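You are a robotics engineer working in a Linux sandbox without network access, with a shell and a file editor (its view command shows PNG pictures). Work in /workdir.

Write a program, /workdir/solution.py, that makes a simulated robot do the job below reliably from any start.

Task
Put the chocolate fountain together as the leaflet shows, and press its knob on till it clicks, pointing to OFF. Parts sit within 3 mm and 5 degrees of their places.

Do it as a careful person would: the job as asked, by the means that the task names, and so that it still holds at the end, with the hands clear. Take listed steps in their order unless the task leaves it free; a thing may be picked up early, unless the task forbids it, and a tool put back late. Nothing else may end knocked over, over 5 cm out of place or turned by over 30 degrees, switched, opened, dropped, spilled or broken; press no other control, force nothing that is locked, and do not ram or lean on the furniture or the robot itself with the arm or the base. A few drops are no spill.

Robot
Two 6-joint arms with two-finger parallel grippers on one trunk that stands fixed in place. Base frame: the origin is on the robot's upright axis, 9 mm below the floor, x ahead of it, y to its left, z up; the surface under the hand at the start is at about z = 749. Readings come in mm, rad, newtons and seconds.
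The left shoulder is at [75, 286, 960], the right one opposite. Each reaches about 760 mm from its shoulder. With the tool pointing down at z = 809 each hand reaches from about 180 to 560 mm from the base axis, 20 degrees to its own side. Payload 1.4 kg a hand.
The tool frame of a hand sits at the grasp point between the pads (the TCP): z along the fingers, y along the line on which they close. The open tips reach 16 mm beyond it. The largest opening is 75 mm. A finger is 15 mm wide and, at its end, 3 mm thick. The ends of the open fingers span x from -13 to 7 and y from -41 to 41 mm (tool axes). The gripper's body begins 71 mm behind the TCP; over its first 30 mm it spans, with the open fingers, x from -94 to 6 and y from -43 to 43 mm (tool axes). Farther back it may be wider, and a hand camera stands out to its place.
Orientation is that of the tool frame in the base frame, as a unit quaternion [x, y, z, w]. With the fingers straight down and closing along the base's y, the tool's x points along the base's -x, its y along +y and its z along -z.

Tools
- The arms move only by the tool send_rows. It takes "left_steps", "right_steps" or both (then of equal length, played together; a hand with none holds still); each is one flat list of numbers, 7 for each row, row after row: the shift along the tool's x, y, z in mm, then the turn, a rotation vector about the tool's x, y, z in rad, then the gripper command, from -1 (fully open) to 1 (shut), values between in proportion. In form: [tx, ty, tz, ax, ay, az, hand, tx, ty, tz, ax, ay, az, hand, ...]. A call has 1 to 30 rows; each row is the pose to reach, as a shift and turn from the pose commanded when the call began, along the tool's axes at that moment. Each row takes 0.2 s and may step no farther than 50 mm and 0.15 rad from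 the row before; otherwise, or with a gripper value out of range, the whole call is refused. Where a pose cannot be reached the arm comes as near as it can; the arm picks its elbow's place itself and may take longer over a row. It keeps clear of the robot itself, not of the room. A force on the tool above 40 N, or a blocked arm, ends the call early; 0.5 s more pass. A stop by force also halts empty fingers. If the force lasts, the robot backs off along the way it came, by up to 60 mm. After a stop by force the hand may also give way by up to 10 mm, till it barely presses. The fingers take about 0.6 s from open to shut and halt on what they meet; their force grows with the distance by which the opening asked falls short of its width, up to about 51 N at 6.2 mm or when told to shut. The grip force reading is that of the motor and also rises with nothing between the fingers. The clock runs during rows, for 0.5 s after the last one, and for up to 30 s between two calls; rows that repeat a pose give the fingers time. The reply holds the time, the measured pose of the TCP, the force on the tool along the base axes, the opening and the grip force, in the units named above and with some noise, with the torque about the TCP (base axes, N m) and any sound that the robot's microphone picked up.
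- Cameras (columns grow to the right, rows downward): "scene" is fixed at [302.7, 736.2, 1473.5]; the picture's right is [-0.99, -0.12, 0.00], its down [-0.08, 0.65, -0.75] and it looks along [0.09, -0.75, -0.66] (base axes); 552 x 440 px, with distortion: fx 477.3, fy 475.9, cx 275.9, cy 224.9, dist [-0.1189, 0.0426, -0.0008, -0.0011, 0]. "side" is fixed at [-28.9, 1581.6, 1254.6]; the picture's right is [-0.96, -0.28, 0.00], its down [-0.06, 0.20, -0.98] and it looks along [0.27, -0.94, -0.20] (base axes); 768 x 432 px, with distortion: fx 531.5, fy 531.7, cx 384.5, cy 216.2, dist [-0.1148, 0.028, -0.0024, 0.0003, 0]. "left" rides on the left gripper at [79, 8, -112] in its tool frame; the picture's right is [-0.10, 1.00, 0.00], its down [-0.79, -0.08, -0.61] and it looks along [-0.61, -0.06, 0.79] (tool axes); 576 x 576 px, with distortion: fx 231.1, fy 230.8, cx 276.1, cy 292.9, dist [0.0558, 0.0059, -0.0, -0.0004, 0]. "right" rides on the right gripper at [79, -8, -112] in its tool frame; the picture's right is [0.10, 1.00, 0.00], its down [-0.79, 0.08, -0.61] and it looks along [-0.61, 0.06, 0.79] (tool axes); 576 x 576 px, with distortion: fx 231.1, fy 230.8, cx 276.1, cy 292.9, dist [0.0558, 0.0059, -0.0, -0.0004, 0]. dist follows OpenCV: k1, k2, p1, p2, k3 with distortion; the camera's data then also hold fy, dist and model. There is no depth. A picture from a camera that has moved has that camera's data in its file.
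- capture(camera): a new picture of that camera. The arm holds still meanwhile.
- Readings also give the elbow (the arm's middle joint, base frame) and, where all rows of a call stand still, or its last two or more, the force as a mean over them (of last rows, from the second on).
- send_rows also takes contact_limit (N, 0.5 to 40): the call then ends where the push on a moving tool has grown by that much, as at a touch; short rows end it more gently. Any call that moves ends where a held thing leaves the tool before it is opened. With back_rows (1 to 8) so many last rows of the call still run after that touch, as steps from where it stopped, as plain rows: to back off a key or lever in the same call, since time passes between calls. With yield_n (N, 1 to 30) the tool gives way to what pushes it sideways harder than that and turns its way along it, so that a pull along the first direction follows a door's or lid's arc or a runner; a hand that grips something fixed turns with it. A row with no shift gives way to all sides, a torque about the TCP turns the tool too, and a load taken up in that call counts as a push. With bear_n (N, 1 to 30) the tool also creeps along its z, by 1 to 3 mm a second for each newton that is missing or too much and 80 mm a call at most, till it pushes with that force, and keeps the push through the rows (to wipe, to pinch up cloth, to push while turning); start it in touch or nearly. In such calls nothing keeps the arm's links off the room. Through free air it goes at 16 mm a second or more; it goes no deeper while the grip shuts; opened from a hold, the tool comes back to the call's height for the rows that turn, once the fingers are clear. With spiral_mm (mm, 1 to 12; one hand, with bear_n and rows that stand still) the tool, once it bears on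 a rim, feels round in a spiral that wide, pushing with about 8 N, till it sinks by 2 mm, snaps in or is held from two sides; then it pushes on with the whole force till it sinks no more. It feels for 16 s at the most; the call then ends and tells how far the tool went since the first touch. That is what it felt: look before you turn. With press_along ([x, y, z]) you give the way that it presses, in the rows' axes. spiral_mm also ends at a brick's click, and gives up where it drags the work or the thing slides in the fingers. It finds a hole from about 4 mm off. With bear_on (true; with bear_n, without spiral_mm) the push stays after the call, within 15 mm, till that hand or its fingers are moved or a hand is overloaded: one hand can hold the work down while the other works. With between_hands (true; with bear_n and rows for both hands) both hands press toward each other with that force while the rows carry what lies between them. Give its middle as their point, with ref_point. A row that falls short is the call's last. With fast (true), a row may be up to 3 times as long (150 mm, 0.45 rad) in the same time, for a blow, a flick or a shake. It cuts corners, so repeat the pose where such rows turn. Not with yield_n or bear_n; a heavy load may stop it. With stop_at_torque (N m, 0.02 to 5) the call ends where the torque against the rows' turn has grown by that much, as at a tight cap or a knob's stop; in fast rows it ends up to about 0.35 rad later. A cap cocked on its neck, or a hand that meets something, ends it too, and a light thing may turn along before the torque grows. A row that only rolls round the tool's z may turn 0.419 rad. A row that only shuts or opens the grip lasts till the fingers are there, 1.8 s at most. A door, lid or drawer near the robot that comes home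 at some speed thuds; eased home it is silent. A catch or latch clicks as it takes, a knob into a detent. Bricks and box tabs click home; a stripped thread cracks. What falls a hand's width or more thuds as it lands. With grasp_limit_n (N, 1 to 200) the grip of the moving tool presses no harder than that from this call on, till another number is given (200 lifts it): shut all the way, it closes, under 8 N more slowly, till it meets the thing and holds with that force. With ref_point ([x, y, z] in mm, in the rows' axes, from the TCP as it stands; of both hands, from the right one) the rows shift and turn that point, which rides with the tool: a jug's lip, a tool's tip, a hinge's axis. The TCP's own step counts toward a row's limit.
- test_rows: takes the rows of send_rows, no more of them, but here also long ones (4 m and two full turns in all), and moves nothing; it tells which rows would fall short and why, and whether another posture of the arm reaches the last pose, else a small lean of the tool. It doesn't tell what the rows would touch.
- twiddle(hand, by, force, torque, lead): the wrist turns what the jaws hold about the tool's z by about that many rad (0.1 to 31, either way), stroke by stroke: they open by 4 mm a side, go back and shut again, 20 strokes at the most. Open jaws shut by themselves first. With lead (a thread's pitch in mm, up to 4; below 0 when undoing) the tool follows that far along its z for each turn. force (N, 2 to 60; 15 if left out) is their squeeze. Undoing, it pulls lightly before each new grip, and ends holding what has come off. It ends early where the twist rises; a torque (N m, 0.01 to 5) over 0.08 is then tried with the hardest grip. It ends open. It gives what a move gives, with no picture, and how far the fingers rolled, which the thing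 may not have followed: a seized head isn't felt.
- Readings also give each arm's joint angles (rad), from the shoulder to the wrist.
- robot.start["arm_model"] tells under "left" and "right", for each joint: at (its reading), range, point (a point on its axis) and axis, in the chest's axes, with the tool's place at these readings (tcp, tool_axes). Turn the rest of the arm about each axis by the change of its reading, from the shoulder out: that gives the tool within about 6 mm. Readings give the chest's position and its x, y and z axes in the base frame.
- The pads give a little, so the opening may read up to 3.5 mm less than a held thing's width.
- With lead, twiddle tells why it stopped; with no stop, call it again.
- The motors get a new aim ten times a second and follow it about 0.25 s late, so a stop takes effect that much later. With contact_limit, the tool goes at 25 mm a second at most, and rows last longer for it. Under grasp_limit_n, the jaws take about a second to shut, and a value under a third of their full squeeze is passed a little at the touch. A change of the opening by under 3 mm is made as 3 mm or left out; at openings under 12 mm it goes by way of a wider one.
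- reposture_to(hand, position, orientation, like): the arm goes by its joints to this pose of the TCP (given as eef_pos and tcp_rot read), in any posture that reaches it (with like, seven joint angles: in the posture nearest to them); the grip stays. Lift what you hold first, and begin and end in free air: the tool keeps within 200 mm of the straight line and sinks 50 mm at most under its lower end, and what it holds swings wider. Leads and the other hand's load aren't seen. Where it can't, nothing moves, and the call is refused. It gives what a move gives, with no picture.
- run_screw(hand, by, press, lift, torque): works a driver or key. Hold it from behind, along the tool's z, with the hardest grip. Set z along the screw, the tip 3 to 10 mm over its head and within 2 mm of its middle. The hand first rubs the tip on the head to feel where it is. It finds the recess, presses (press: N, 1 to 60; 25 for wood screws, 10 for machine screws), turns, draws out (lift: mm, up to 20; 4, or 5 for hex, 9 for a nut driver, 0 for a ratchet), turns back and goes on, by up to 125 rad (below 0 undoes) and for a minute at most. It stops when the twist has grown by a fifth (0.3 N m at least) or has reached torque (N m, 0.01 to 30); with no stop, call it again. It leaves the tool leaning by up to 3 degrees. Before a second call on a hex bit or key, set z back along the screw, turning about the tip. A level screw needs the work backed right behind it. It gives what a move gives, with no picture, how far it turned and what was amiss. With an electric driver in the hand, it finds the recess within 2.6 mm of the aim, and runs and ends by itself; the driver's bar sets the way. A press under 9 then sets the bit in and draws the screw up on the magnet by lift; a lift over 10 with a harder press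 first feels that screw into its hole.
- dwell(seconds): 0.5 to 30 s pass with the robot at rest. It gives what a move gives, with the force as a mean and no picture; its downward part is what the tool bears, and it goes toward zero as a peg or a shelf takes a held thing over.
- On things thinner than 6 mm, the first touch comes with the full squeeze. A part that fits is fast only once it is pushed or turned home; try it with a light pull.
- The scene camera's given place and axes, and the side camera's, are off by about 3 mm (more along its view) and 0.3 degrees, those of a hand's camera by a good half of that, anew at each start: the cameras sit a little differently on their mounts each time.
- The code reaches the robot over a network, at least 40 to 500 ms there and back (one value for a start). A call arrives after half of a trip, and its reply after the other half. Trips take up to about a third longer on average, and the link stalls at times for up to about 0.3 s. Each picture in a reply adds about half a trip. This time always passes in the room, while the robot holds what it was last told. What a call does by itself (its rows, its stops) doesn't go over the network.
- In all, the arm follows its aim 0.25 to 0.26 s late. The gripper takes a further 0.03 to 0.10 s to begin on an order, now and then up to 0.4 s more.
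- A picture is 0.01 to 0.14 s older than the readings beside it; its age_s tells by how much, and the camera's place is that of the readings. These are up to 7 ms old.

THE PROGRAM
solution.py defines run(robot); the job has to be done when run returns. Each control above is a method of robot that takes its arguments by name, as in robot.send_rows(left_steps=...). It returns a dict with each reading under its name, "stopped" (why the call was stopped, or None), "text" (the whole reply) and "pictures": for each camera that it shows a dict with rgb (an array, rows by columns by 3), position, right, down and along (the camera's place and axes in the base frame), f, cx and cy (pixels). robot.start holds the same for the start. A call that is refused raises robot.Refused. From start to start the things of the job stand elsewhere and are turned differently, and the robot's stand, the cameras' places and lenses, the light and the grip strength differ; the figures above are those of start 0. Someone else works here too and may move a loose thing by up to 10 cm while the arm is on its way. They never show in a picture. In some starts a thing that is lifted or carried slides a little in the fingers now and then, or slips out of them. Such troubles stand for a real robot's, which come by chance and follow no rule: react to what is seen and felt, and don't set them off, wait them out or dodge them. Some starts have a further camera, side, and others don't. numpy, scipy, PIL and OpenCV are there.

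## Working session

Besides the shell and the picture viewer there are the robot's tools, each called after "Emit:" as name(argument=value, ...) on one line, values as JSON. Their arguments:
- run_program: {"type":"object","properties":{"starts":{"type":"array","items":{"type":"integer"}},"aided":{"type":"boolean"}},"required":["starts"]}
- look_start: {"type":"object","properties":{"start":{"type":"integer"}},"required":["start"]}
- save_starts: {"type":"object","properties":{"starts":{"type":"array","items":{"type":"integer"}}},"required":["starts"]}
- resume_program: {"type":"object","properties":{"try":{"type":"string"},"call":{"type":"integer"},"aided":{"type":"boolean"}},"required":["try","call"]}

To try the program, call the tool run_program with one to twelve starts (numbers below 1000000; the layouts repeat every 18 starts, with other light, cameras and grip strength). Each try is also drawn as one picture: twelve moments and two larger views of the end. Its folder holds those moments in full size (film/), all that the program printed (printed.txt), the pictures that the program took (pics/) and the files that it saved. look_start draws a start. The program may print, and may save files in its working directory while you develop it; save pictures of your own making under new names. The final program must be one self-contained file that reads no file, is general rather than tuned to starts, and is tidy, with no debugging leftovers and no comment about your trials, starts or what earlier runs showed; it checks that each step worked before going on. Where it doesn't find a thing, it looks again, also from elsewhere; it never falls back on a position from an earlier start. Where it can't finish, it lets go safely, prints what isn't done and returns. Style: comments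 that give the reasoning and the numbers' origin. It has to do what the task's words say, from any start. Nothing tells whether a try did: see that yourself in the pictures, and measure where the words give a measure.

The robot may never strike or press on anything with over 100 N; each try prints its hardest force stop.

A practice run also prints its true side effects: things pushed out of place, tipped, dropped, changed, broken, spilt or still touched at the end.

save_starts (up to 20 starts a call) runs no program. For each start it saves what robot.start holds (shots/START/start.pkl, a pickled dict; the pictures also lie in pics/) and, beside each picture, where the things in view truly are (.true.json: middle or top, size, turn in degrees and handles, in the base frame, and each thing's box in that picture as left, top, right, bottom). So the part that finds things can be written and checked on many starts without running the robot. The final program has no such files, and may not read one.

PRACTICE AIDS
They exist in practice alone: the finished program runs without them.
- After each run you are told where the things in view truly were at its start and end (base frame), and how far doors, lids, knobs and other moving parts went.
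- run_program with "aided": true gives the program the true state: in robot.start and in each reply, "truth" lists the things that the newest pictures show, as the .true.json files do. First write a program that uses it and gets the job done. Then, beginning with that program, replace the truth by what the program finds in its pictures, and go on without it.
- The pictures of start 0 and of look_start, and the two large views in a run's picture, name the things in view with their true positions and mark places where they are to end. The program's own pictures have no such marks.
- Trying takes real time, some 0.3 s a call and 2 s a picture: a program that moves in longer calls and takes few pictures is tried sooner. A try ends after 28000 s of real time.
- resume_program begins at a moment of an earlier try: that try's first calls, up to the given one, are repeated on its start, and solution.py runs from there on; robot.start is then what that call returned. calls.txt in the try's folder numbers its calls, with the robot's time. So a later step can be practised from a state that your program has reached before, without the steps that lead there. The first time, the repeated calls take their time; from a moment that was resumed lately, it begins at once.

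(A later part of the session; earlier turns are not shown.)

```bash
cd /workdir && wc -l src/*.py && ls
```

```text
  175 src/a_geometry.py
  177 src/b_parts.py
  113 src/c_arm.py
  134 src/d_world.py
  301 src/e_vision.py
  290 src/f_plan.py
  153 src/g_job.py
  308 src/h_carry.py
 1651 total
dev
pics
runs
shots
solution.py
src
start0
tmp
```

```bash
cd /workdir && cat src/a_geometry.py src/b_parts.py src/c_arm.py src/d_world.py
```

```text
import copy
import itertools

import cv2
import numpy as np
from scipy.spatial import ConvexHull
from scipy.spatial.transform import Rotation

UP = np.array([0.0, 0.0, 1.0])
SIDES = ("left", "right")
OTHER = {"left": "right", "right": "left"}


class Trouble(Exception):
    """A step did not work out; the caller looks again and decides what to do."""


# ---------------------------------------------------------------- poses (4 x 4, mm and rad)

def turn(axis, angle):
    """Rotation about x, y or z (axis 0, 1, 2); angle may be an array."""
    angle = np.asarray(angle, float)
    R = np.zeros(angle.shape + (3, 3))
    i, j = (axis + 1) % 3, (axis + 2) % 3
    R[..., axis, axis] = 1
    R[..., i, i] = R[..., j, j] = np.cos(angle)
    R[..., j, i] = np.sin(angle)
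    R[..., i, j] = -R[..., j, i]
    return R


def rotation(vector):
    return Rotation.from_rotvec(vector).as_matrix()


def rotvec(R):
    return Rotation.from_matrix(R).as_rotvec()


def pose(p=(0, 0, 0), R=np.eye(3)):
    p = np.asarray(p, float)
    T = np.zeros(np.broadcast_shapes(p.shape[:-1], R.shape[:-2]) + (4, 4))
    T[..., :3, :3], T[..., :3, 3], T[..., 3, 3] = R, p, 1
    return T


def inverse(T):
    R = np.swapaxes(T[..., :3, :3], -1, -2)
    return pose(-(R @ T[..., :3, 3:])[..., 0], R)


def apply(T, points):
    """Points (n, 3) or (3,) through one pose, or (n, 3) through k poses to (k, n, 3)."""
    points = np.asarray(points, float)
    if T.ndim == 2:
        return points @ T[:3, :3].T + T[:3, 3]
    return points @ np.swapaxes(T[:, :3, :3], 1, 2) + T[:, None, :3, 3]


def shifted(T, by):
    return pose(by) @ T


def unit(v):
    return v / (np.linalg.norm(v, axis=-1, keepdims=True) + 1e-12)


def wrap(angle):
    return (angle + np.pi) % (2 * np.pi) - np.pi


def heading(v):
    return np.arctan2(v[1], v[0])


def level(angle):
    return np.array([np.cos(angle), np.sin(angle), 0.0])


def swing(a, b):
    """The least rotation that takes direction a to direction b."""
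    axis = np.cross(a, b)
    return rotation(unit(axis) * np.arctan2(np.linalg.norm(axis), a @ b))


def lean(T):
    """Degrees between a pose's z axis and the vertical."""
    return np.degrees(np.arccos(np.clip(T[2, 2], -1, 1)))


def pointing(yaw, pitch):
    """Tool axes with the fingers raised by pitch degrees from straight down, toward heading yaw."""
    return turn(2, yaw) @ turn(1, np.pi - np.radians(pitch))


def first(row):
    return row[0]


HEADINGS = pose(R=turn(2, np.radians(np.arange(0, 360, 7.5))))


# ---------------------------------------------------------------- the arm
# Lengths and ranges are those of robot.start["arm_model"]. Joints are taken as (yaw, shoulder,
# elbow, wrist pitch, wrist yaw, roll) in the right arm's sense; the left arm reads mirrored.

ROOT = {"left": np.array([60.0, 300.0, 960.0]), "right": np.array([60.0, -300.0, 960.0])}
SHOULDER, UPPER_ARM, FOREARM, WRIST = 20.0, 264.0, 252.24, 74.0
FOREARM_BEND = 0.2402
WRIST_TO_TCP = np.array([44.0, 0.0, 166.3])
Q_LOW = np.array([-2.5, -1.536, 0.42, -1.536, -1.536, -2.059])  # the elbow stays short of straight
Q_HIGH = np.array([2.5, 2.059, 3.054, 1.536, 1.536, 2.059])


def joints_from_reading(side, angles):
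    s = -1 if side == "left" else 1
    return np.array([s * angles[0], angles[1], angles[3], angles[4],
                     s * (angles[5] - np.pi / 2), s * angles[6]])


def chain(side, q):
    """A point on each joint's axis, the axes and the tool's pose, for joints q (..., 6)."""
    Z = turn(2, q[..., 0])
    out, across = Z[..., 0], Z[..., 1]
    upper = q[..., 1:2]
    fore = upper + q[..., 2:3] - FOREARM_BEND
    hand = upper + q[..., 2:3] + q[..., 3:4]
    points = [ROOT[side] + 0 * out, ROOT[side] + SHOULDER * out]
    for length, angle in ((UPPER_ARM, upper), (FOREARM, fore), (WRIST, hand)):
        points.append(points[-1] + length * (np.sin(angle) * out + np.cos(angle) * UP))
    W = Z @ turn(1, hand[..., 0])
    R = W @ turn(0, q[..., 4]) @ turn(2, q[..., 5])
    axes = [Z[..., 2], across, across, across, W[..., 0], R[..., 2]]
    return np.stack(points + points[-1:], -2), np.stack(axes, -2), pose(points[-1] + R @ WRIST_TO_TCP, R)


def forward(side, q):
    return chain(side, q)[2]


def backward(side, T):
    """Joints for tool poses (..., 4, 4), elbow up. Beyond reach the elbow comes out straight."""
    w = T[..., :3, 3] - T[..., :3, :3] @ WRIST_TO_TCP - ROOT[side]
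    yaw = np.arctan2(w[..., 1], w[..., 0])
    M = turn(2, -yaw) @ T[..., :3, :3]
    hand = (np.arctan2(M[..., 0, 2], M[..., 2, 2]) + 1) % (2 * np.pi) - 1
    r = np.hypot(w[..., 0], w[..., 1]) - SHOULDER - WRIST * np.sin(hand)
    z = w[..., 2] - WRIST * np.cos(hand)
    bend = np.arccos(np.clip((r * r + z * z - UPPER_ARM ** 2 - FOREARM ** 2) / (2 * UPPER_ARM * FOREARM), -1, 1))
    upper = np.arctan2(r, z) - np.arctan2(FOREARM * np.sin(bend), UPPER_ARM + FOREARM * np.cos(bend))
    elbow = bend + FOREARM_BEND
    return np.stack([yaw, upper, elbow, hand - upper - elbow, -np.arcsin(np.clip(M[..., 1, 2], -1, 1)),
                     np.arctan2(M[..., 1, 0], M[..., 1, 1])], -1)


def joint_room(q):
    """How far (rad) the joint nearest to its limit is from it; below zero is out of reach."""
    return np.minimum(q - Q_LOW, Q_HIGH - q).min(-1)


def jacobian(side, q, point):
    """6 x 6: shift (mm) of a point that rides with the tool, and the tool's turn, for each rad."""
    points, axes, _ = chain(side, q)
    return np.vstack([np.cross(axes, point - points).T, axes.T])


def joint_loads(side, q, load):
    """N m that the arm's own weight and a load (kg, place in the tool frame) put on each joint."""
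    points, axes, T = chain(side, q)
    hand, along = points[..., 4, :], T[..., :3, 2]
    masses = [(1, 1.47, points[..., 1:3, :].mean(-2)), (2, 0.98, points[..., 2:4, :].mean(-2)),  # usual for such arms
              (3, 0.47, hand - 55 * axes[..., 4, :]), (4, 0.4, hand + 5 * along), (5, 0.7, hand + 75 * along),
              (5, load[0], T[..., :3, :3] @ load[1] + T[..., :3, 3])]
    lever = sum((np.arange(6) <= last)[:, None] * kg * (at[..., None, :] - points) for last, kg, at in masses)
    return 9.81e-3 * (axes[..., 1] * lever[..., 0] - axes[..., 0] * lever[..., 1])
# ---------------------------------------------------------------- the parts and the hand

class Shape:
    """A part in its own frame: origin in the middle of its foot, z up its axis.

    outline: (radius, height, how sharp a ring it shows there) along its section; blocks: (low, high) corners of
    what is not round; bulk: the section to keep clear of, where that is not the outline.
    """

    CELL, BORDER = 0.5, 64.0

    def __init__(self, outline, kg=0.0, blocks=(), bulk=None):
        self.outline = np.array(outline, float)
        self.blocks = [np.array(b, float) for b in blocks]
        self.bulk = np.array(bulk or outline, float)[:, :2]
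        self.kg = kg
        self.radius = self.bulk[:, 0].max()
        self.height = max([self.bulk[:, 1].max()] + [b[1, 2] for b in self.blocks])
        self.span = max([self.radius] + [np.hypot(*np.abs(b[:, :2]).max(0)) for b in self.blocks])
        free = np.ones((int((self.height + 2 * self.BORDER) / self.CELL),
                        int((self.radius + self.BORDER) / self.CELL)), np.uint8)
        cv2.fillPoly(free, [np.round((self.bulk + [0, self.BORDER]) / self.CELL).astype(np.int32)], 0)
        self.field = self.CELL * (cv2.distanceTransform(free, cv2.DIST_L2, 5)
                                  - cv2.distanceTransform(1 - free, cv2.DIST_L2, 5))
        skin = []
        for a, b in zip(self.bulk, np.roll(self.bulk, -1, 0)):
            for r, z in np.linspace(a, b, int(np.linalg.norm(b - a) / 22) + 1, endpoint=False):
                around = np.linspace(0, 2 * np.pi, int(r / 3) + 4, endpoint=False)
                skin += [(r * np.cos(t), r * np.sin(t), z) for t in around]
        self.skin = np.array(skin + [corner for b in self.blocks for corner in itertools.product(*b.T)])
        self.lines = [np.array(pair) for b in self.blocks for pair in itertools.combinations(itertools.product(*b.T), 2)
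                      if np.count_nonzero(np.subtract(*pair)) == 1]

    def distance(self, X):
        """From points in the part's frame to its surface; it tops out at BORDER."""
        rows = np.clip((X[:, 2] + self.BORDER) / self.CELL + 0.5, 0, self.field.shape[0] - 1).astype(int)
        cols = np.clip(np.hypot(X[:, 0], X[:, 1]) / self.CELL + 0.5, 0, self.field.shape[1] - 1).astype(int)
        return np.min([self.field[rows, cols]] + [box_distance(X, *b) for b in self.blocks], 0)

    def hides(self, X, eye):
        """Which points lie behind the part for an eye (all in the part's frame)."""
        d = unit(eye - X)[:, None] + 1e-9
        x, y, z = (X[:, None, i] for i in range(3))
        (r0, z0), (r1, z1) = self.outline[:-1, :2].T, self.outline[1:, :2].T
        flat = z0 == z1
        t = (z0 - z) / d[..., 2]
        r = np.hypot(x + t * d[..., 0], y + t * d[..., 1])
        hit = flat & (t > 0.3) & ((r - r0) * (r - r1) < 0)
        # Every other stretch of the outline is a cone; the ray meets it where a t^2 + 2 b t + c = 0.
        taper = (r1 - r0) / (z1 - z0 + flat)
        radius, growth = r0 + taper * (z - z0), taper * d[..., 2]
        a = d[..., 0] ** 2 + d[..., 1] ** 2 - growth ** 2
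        b = x * d[..., 0] + y * d[..., 1] - radius * growth
        square = b * b - a * (x * x + y * y - radius ** 2)
        for sign in (-1, 1):
            t = (sign * np.sqrt(np.maximum(square, 0)) - b) / a
            hit |= ~flat & (square > 1e-3) & (t > 0.3) & ((z + t * d[..., 2] - z0) * (z + t * d[..., 2] - z1) <= 0)
        return np.any([hit.any(1)] + [behind_planes(X, eye, box_planes(*b)) for b in self.blocks], 0)

    def edges(self, eye, focal):
        """Points some 4 pixels apart on the edges that an eye sees, their directions, and their sharpness."""
        pitch = 4 * np.linalg.norm(eye) / focal
        off_axis, X, along, trust = np.hypot(*eye[:2]), [], [], []
        lines = [(a, b, 1.0) for a, b in self.lines]
        for (r, z, sharp), (r1, z1, _) in zip(self.outline, np.roll(self.outline, -1, 0)):
            if sharp:
                ring = turn(2, np.linspace(0, 2 * np.pi, int(np.clip(2 * np.pi * r / pitch, 10, 70)), endpoint=False))
                X += [r * ring[..., 0] + z * UP]
                along += [ring[..., 1]]
                trust += [sharp] * len(ring)
            graze = (r + (r1 - r) / max(z1 - z, 1e-9) * (eye[2] - z)) / off_axis
            if z1 > z + 5 and abs(graze) < 1:  # a wall, seen edge-on at two places
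                for out in (level(heading(eye) + sign * np.arccos(graze)) for sign in (-1, 1)):
                    lines.append((r * out + z * UP, r1 * out + z1 * UP, 1.0))
        for a, b, sharp in lines:
            n = int(np.clip(np.linalg.norm(np.cross(b - a, unit(eye - a))) / pitch, 1, 14))
            X += [a + (np.arange(n)[:, None] + 0.5) / n * (b - a)]
            along += [np.tile(unit(b - a), (n, 1))]
            trust += [sharp] * n
        shown = ~self.hides(np.vstack(X), eye)
        return np.vstack(X)[shown], np.vstack(along)[shown], np.array(trust)[shown]


def box_planes(low, high):
    return np.block([[np.eye(3), -high[:, None]], [-np.eye(3), low[:, None]]])


def behind_planes(X, eye, planes):
    """Which points a convex solid hides from an eye."""
    outside = X @ planes[:, :3].T + planes[:, 3]
    rate = (eye - X) @ planes[:, :3].T + 1e-9
    enters = np.where(rate < 0, -outside / rate, 0.003).max(1)
    return np.maximum(enters, 0.003) < np.where(rate > 0, -outside / rate, 1).min(1)


def ray_distance(X, eye, centres):
    """How near the line from each point to the eye comes to each centre: (points, centres)."""
    rays, to = X - eye, centres - eye
    length = (rays * rays).sum(1)[:, None]
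    t = np.clip(rays @ to.T / length, 0, 1)
    return np.sqrt(np.maximum((to * to).sum(1) - 2 * t * (rays @ to.T) + t * t * length, 0))


def box_distance(X, low, high):
    d = np.maximum(low - X, X - high)
    return np.linalg.norm(np.maximum(d, 0), axis=-1) + np.minimum(d.max(-1), 0)


def tube(h, kg):
    return Shape([(17.5, 0, 0), (21, 0, 1), (21, h - 30, 1), (17, h - 30, 1), (17, h - 1.5, 1), (15.5, h, 0),
                  (13.4, h, 1), (13.4, 14, 0), (17.5, 14, 0)], kg)


def tier(r, h, kg):
    return Shape([(r, 0, 1), (23, h - 13, 1), (23, h, 1), (17.4, h, 1), (17.4, h - 16, 0), (r - 4, 0, 0)], kg)


# Sizes in mm, from fitting these outlines to close pictures taken from many sides.
SHAPES = {
    "base": Shape([(0, 0, 0), (80, 0, 0.3), (73, 68, 0.4), (50, 73, 0), (17, 75, 1), (17, 95.5, 1), (15.5, 97, 0),
                   (4, 97, 0), (4, 128.2, 1), (0, 129, 0)], blocks=[((70, -36, 0), (160, 36, 30))]),
    "shaft": Shape([(0, 0, 0), (8, 0, 0), (8, 2, 1), (3, 2, 0), (3, 10, 0), (0, 10, 0)]),
    "peg": Shape([(0, 0, 0), (30, 0, 0), (30, 9, 1), (4, 10, 0), (4, 36, 0), (0, 36, 0)]),
    "basin": Shape([(17.5, 0, 1), (75, 0, 0), (93, 21, 0.6), (93, 40, 1), (89.5, 40, 1), (89.5, 21, 0), (74, 4, 0),
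                    (17.5, 4, 1)], 0.25),
    "auger": Shape([(0, 0, 0), (11, 0, 1), (11, 34, 1), (5, 34, 0), (5, 192, 0), (0, 192, 0)], 0.03,
                   bulk=[(0, 0), (11, 0), (12, 34), (12, 188), (5, 192), (0, 192)]),
    "long tube": tube(100, 0.1),
    "large tier": tier(66, 36, 0.1),
    "medium tube": tube(76, 0.07),
    "medium tier": tier(53, 32, 0.07),
    "short tube": tube(60, 0.05),
    "small tier": tier(40, 28, 0.04),
    "crown": Shape([(17.5, 0, 0), (21, 0, 1), (21, 18, 0), (28, 24, 1), (28, 36, 1), (24.8, 36, 1), (24.8, 25, 0),
                    (13.4, 20, 0), (13.4, 14, 0), (17.5, 14, 0)], 0.04),
    "knob": Shape([(0, 0, 0), (16, 0, 1), (16, 6.5, 0.7), (0, 8, 0)], 0.01,
                  blocks=[((-15, -6, 7), (15, 6, 23.7)), ((3, -1.5, 23), (12.5, 1.5, 24))]),  # its fin, its white mark
}
SHAFT_ON_BASE = pose((124, 0, 30))  # the base's x axis points along its panel

# The robot, measured in its own cameras' pictures. The trunk is a plate and a mast.
TRUNK = [((-80, -400, 790), (165, 400, 853)), ((-70, -35, 850), (0, 35, 1500))]
FINGER = np.unique(ConvexHull([(x, y, z) for z, back, thick in ((17.5, -5, 5), (-50, -94, 23), (-69, -94, 27))
                               for x in (back, 9) for y in (-1, thick)]).equations.round(5), axis=0)
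WRIST_BALLS = np.array([(-44, 0, z, 30) for z in (-110, -130, -150, -175)] + [(-85, 0, -100, 16)]  # motors
                       + [(x, 0, -124, 10) for x in (0, 20, 40, 60)]  # the camera's stalk
                       + [(89.5, y, -122.5, 14.5) for y in (-12, 0, 12)])  # the camera


def hand_balls(gap):
    """The hand as balls (x, y, z, radius) in the tool frame."""
    balls = []
    for z in (16, 11, 6, -1, -8, -15, -25, -35, -47, -60):
        back = np.interp(-z, [-16, -6, 15, 35, 50], [-3, -13, -35, -60, -92])
        rib = np.interp(-z, [-16, -6, 15, 35, 69], [3, 4, 8, 15, 25]) / 2
        edge = np.interp(-z, [-16, 25, 60], [3, 7, 16]) / 2  # a finger thins toward its slanted edge
        for x, r in np.linspace((7.5 - rib, rib), (back + edge, edge), int((7.5 - back) / 14) + 2):
            balls += [(x, s * (gap / 2 + r), min(z, 14.5), r) for s in (-1, 1)]
    balls += [(x, y, -77, 11) for x in np.linspace(-82, -4, 5) for y in np.linspace(-33, 33, 5)]  # rack plate
    return np.vstack([balls, WRIST_BALLS])


def hand_planes(gap):
    """The two fingers and the rack plate as convex solids in the tool frame."""
    finger = FINGER @ pose((0, -gap / 2, 0))
    return [finger, finger * [1, -1, 1, 1], box_planes(np.array([-94, -50, -90]), np.array([8, 50, -60]))]


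def link_balls(points, axes):
    """Upper arm, forearm and wrist as balls, for k postures: centres (k, n, 3) and radii."""
    shoulder, elbow, wrist, hand = (points[:, i] for i in (1, 2, 3, 4))
    centres = [shoulder + t * (elbow - shoulder) for t in (0.4, 0.6, 0.8, 1)]
    centres += [elbow + t * (wrist - elbow) for t in (0.2, 0.4, 0.6, 0.8, 1)]
    centres += [hand - 62 * axes[:, 4], (hand + wrist) / 2 - 40 * axes[:, 4]]
    return np.stack(centres, 1), np.array([45, 45, 45, 55, 70, 62, 52, 45, 42, 35, 35], float)




# ---------------------------------------------------------------- driving a soft arm with friction

class Arm:
    """One arm, driven joint by joint in the frame of its own readings.

    A joint stays where it is until its aim is farther off than friction over stiffness: its lag.
    So a long move leads each aim by that lag. The last millimetres are made by shaking the aims
    to and fro by a little over the lag, less and less, which leaves each joint in the middle.
    """

    STIFFNESS = np.array([80.0, 80.0, 80.0, 10.0, 10.0, 10.0])  # N m/rad: torque read over aim error
    LAG = np.array([0.005, 0.022, 0.016, 0.019, 0.013, 0.011])  # rad: aim less reading in slow sweeps
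    DROOP = np.array([0, 0.0045, 0.0013, 0.0015, 0, 0])  # rad: reading less aim after shaking ...
    RISE = np.array([0, 0.0004, 0, 0, 0, 0])  # ... and this much less for each N m of the arm's own weight
    SHAKE = LAG * [1, 1, -1, 1, -1, -1]  # with these signs the joints' swings nearly cancel at the tool
    EMPTY = (0.0, np.zeros(3))

    def __init__(self, robot, side):
        self.robot, self.side = robot, side
        self.clicks = 0
        self.note(robot.start)
        self.aim = self.q.copy()
        self.grip = -1.0
        self.load = self.EMPTY  # kg, and where in the tool frame
        self.trim = np.zeros(6)  # what the joints were last seen to hang beyond that
        self.push = np.zeros(6)  # how far the aims are put beyond the joints in order to press
        self.travelled = np.zeros(6)

    def note(self, reply):
        """Joint readings are rounded to 0.1 degree, the TCP's to 0.1 mm: let the TCP refine them."""
        side = self.side
        self.reply = reply
        q = joints_from_reading(side, reply[side + "_joint angles"])
        T = forward(side, q)
        R = Rotation.from_quat(reply[side + "_tcp_rot"]).as_matrix()
        miss = np.r_[reply[side + "_eef_pos"] - T[:3, 3], rotvec(R @ T[:3, :3].T)]
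        scale = np.array([0.06] * 3 + [0.0006] * 3)
        J = jacobian(side, q, T[:3, 3]) / scale[:, None]
        self.q = q + np.linalg.solve(J.T @ J + np.eye(6) / 0.0006 ** 2, J.T @ (miss / scale))
        self.gap = reply[side + "_finger_gap"]
        self.clicks += any(sound in str(reply.get("heard")) for sound in ("click", "snap"))
        self.force = np.array(reply[side + "_wrist_force"])

    def resting(self, q):
        """The aim under which joints at q feel no pull."""
        droop = self.trim + self.DROOP - self.RISE * joint_loads(self.side, q, self.EMPTY)
        return q + self.push - droop - give(self.side, q, self.load)

    def send(self, aims, **options):
        """Plays joint aims as rows, split where a step is over a row's 50 mm or 0.15 rad."""
        rows, last = [], self.aim
        for aim in np.clip(aims, Q_LOW + 0.005, Q_HIGH - 0.005):
            step = inverse(forward(self.side, last)) @ forward(self.side, aim)
            n = int(max(np.linalg.norm(step[:3, 3]) / 46, np.linalg.norm(rotvec(step[:3, :3])) / 0.13)) + 1
            rows += [last + (aim - last) * (k + 1) / n for k in range(n)]
            last = aim
        while rows:
            steps = inverse(forward(self.side, self.aim)) @ forward(self.side, np.array(rows[:30]))
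            turns = rotvec(steps[:, :3, :3])
            wide = np.nonzero(np.linalg.norm(turns, axis=1) > 1.5)[0]  # rotation vectors stretch beyond
            n = wide[0] if len(wide) else len(steps)
            flat = np.c_[steps[:n, :3, 3], turns[:n], np.full(n, self.grip)].ravel().tolist()
            self.note(self.robot.send_rows(**{self.side + "_steps": flat}, **options))
            self.aim, rows = rows[n - 1], rows[n:]
            if self.reply["stopped"] or "out of reach" in self.reply["text"]:
                why = self.reply["stopped"] or "out of reach"
                self.regain_aim()
                raise Trouble(f"the {self.side} arm was stopped: {why}")

    def regain_aim(self):
        """A call that ends early leaves the aim unknown; only reposture_to sets it outright."""
        for rise in (0, 8, 20, 40):
            self.aim = backward(self.side, shifted(forward(self.side, self.resting(self.q)), rise * UP))
            T = forward(self.side, self.aim)
            try:
                self.note(self.robot.reposture_to(
                    hand=self.side, position=T[:3, 3].tolist(), like=self.reply[self.side + "_joint angles"],
                    orientation=Rotation.from_matrix(T[:3, :3]).as_quat().tolist()))
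                return
            except self.robot.Refused:
                self.aim = self.resting(self.q)

    def follow(self, path):
        """Takes the joints along path (one row each) and leaves them at rest at its end."""
        steps = np.diff(np.vstack([self.q, path]), axis=0)
        travel = np.abs(steps).sum(0)
        self.travelled = self.travelled + travel
        self.trim = self.trim * np.exp(-travel.max() / 0.5)
        # A joint with next to no way to go is not led: it would only jump past its place.
        aims = self.resting(path) + 0.9 * self.LAG * np.sign(steps) * (travel > 0.003)
        self.send(np.vstack([aims, aims[-1], aims[-1], self.resting(path[-1])]))

    def shake(self, path, joints=1, swings=9, free=True):
        """Shakes the joints along path (two rows each), then lets the shaking die away at its end."""
        size = np.r_[np.full(len(path) - 1, 1.6), np.linspace(1.7, 1.0, swings)]
        path = np.vstack([path] + [path[-1]] * (swings - 1))
        rest = self.resting(path)
        swung = rest + (size * (-1) ** np.arange(len(size))[::-1])[:, None] * self.SHAKE * joints
        self.travelled = self.travelled + np.abs(path[-1] - self.q) + 0.005 * joints
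        self.send(np.stack([swung, rest], 1).reshape(-1, 6))
        if free:
            self.trim = self.trim + 0.6 * np.clip(self.q - path[-1], -0.012, 0.012) * joints

    def set_gap(self, mm, **options):
        self.grip = float(np.clip(1 - mm / 37.5, -1, 1))
        self.send([self.aim] * 2, **options)


def give(side, q, load):
    """How far the joints give under a load; aims that far beyond them press down with its weight."""
    return (joint_loads(side, q, load) - joint_loads(side, q, Arm.EMPTY)) / Arm.STIFFNESS
# ---------------------------------------------------------------- what is believed to be where

class World:
    """A Kalman filter over a tree of frames: table, parts, cameras and the two arms.

    The hands are up to 6 degrees from where they are read, so every picture also calibrates the
    arm that took it: its mount, each joint's offset, its sag under weight, and its play, which is
    drawn afresh whenever the joint moves. A frame has six unknowns: a shift and a turn away from
    its anchor, both along its parent's axes.
    """

    PLAY = np.array([0.002, 0.001, 0.001, 0.002, 0.0025, 0.0025])  # rad left over once the rest is fitted

    def __init__(self, arms, pictures):
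        self.arms = arms
        self.x, self.P = np.zeros(0), np.zeros((0, 0))
        self.slot, self.parent, self.anchor = {}, {}, {}
        self.travelled = {side: np.zeros(6) for side in SIDES}
        self.unseen = 205.0  # the height of the tallest part that has yet to be found
        self.covered = np.zeros((0, 2))
        self.put("table", None, pose(740 * UP), [0, 0, 10, 0, 0, 0])
        for side in SIDES:
            self.put(side + " root", None, pose(ROOT[side]), [10, 8, 8, 0.012, 0.02, 0.005])
            self.reset(side + " offsets", [0.02, 0.02, 0.03, 0.06, 0.06, 0.04])
            self.reset(side + " sag", [0, 0.0007, 0.001, 0.004, 0.004, 0.004])
            self.x[self.slot[side + " sag"]] = [0, 0.001, 0.0005, 0.008, 0.008, 0.008]  # rad for each N m
            self.reset(side + " play", self.PLAY)
            mount = inverse(forward(side, arms[side].q)) @ camera_pose(pictures[side])
            self.put(side + " camera", side, mount, [1.2] * 3 + [0.003] * 3)
        for name in set(pictures) - set(SIDES):
            self.put(name + " camera", None, camera_pose(pictures[name]), [3] * 3 + [0.005] * 3)
        self.first_doubt = self.P.copy()

    def relax(self, share):
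        """Gives the calibration a share of its first doubt back, so that a bad match does not stick."""
        n = len(self.first_doubt)
        self.P[:n, :n] += share ** 2 * self.first_doubt

    def reset(self, name, doubt):
        if name not in self.slot:
            self.slot[name] = slice(len(self.x), len(self.x) + 6)
            self.x, self.P = np.pad(self.x, (0, 6)), np.pad(self.P, (0, 6))
        s = self.slot[name]
        self.x[s] = self.P[s] = self.P[:, s] = 0
        self.loosen(name, doubt)

    def loosen(self, name, doubt):
        self.P[self.slot[name], self.slot[name]] += np.diag(np.square(doubt))

    def put(self, name, parent, at, doubt):
        self.parent[name], self.anchor[name] = parent, at
        self.reset(name, doubt)

    def renew_play(self, arms):
        for side in SIDES:
            s = self.slot[side + " play"]
            kept = np.exp(-np.abs(arms[side].travelled - self.travelled[side]) / 0.01)
            self.travelled[side] = arms[side].travelled
            self.x[s] *= kept
            self.P[s] *= kept[:, None]
            self.P[:, s] *= kept
            self.loosen(side + " play", self.PLAY * np.sqrt(1 - kept ** 2))

    def local(self, name):
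        x, at = self.x[self.slot[name]], self.anchor[name]
        return pose(at[:3, 3] + x[:3], rotation(x[3:]) @ at[:3, :3])

    def frame(self, name, arms=None):
        """A frame's pose, and its motion (shift at the origin, turn) for each unknown: 6 x n."""
        if name is None:
            return np.eye(4), np.zeros((6, len(self.x)))
        if name in SIDES:
            arm = (arms or self.arms)[name]
            A = self.frame(name + " root")[1]
            points, axes, T = self.links(name, arm.q, arm.load)
            motion = np.vstack([np.cross(points, axes).T, axes.T])
            A[:, self.slot[name + " offsets"]] = A[:, self.slot[name + " play"]] = motion
            A[:, self.slot[name + " sag"]] = motion * joint_loads(name, arm.q, arm.load)
            return T, A
        above, A = self.frame(self.parent[name], arms)
        T, R = above @ self.local(name), above[:3, :3]
        A[:, self.slot[name]] = np.block([[R, np.cross(T[:3, 3], R.T).T], [0 * R, R]])
        return T, A

    def where(self, name):
        return self.frame(name)[0]

    def mount(self, side):
        return self.local(side + " camera")

    def parts(self):
        return [name for name in SHAPES if self.bottom(name) in self.parent]

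    def bottom(self, name):
        """The lowest part of the stack that a part is in."""
        return self.bottom(self.parent[name]) if self.parent.get(name) in SHAPES else name

    def held_by(self, parent):
        return [name for name in self.parts() if self.parent[name] == parent]

    def poses(self):
        return {name: self.where(name) for name in self.parts()}

    def patch(self, more=np.zeros((0, 2))):
        """The sides of the patch of table on which parts have been seen."""
        for name in self.held_by("table"):
            self.covered = np.vstack([self.covered, apply(self.where(name), SHAPES[name].skin)[:, :2]])
            self.covered = self.covered[ConvexHull(self.covered).vertices]
        return ConvexHull(np.vstack([self.covered, more])).equations

    def fence(self):
        """The same with the robot's own plate taken in."""
        return self.patch(list(itertools.product(*np.transpose(TRUNK[0])[:2])))

    def joint_error(self, side, q, load=None):
        offsets, sag, play = (self.x[self.slot[side + kind]] for kind in (" offsets", " sag", " play"))
        return offsets + play + sag * joint_loads(side, q, load or self.arms[side].load)

    def links(self, side, q, load=None):
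        """Like chain, but where the arm truly is when its joints read q."""
        points, axes, T = chain(side, q + self.joint_error(side, q, load))
        G = self.local(side + " root") @ pose(-ROOT[side])
        return apply(G, points), axes @ G[:3, :3].T, G @ T

    def joints(self, side, T):
        """What the joints have to read for the tool to be truly at T."""
        true = backward(side, pose(ROOT[side]) @ inverse(self.local(side + " root")) @ T)
        q = true - self.joint_error(side, true - self.x[self.slot[side + " offsets"]])
        return true - self.joint_error(side, q)


def camera_pose(picture):
    axes = np.array([picture["right"], picture["down"], picture["along"]], float).T
    return pose(picture["position"], Rotation.from_matrix(axes).as_matrix())
```

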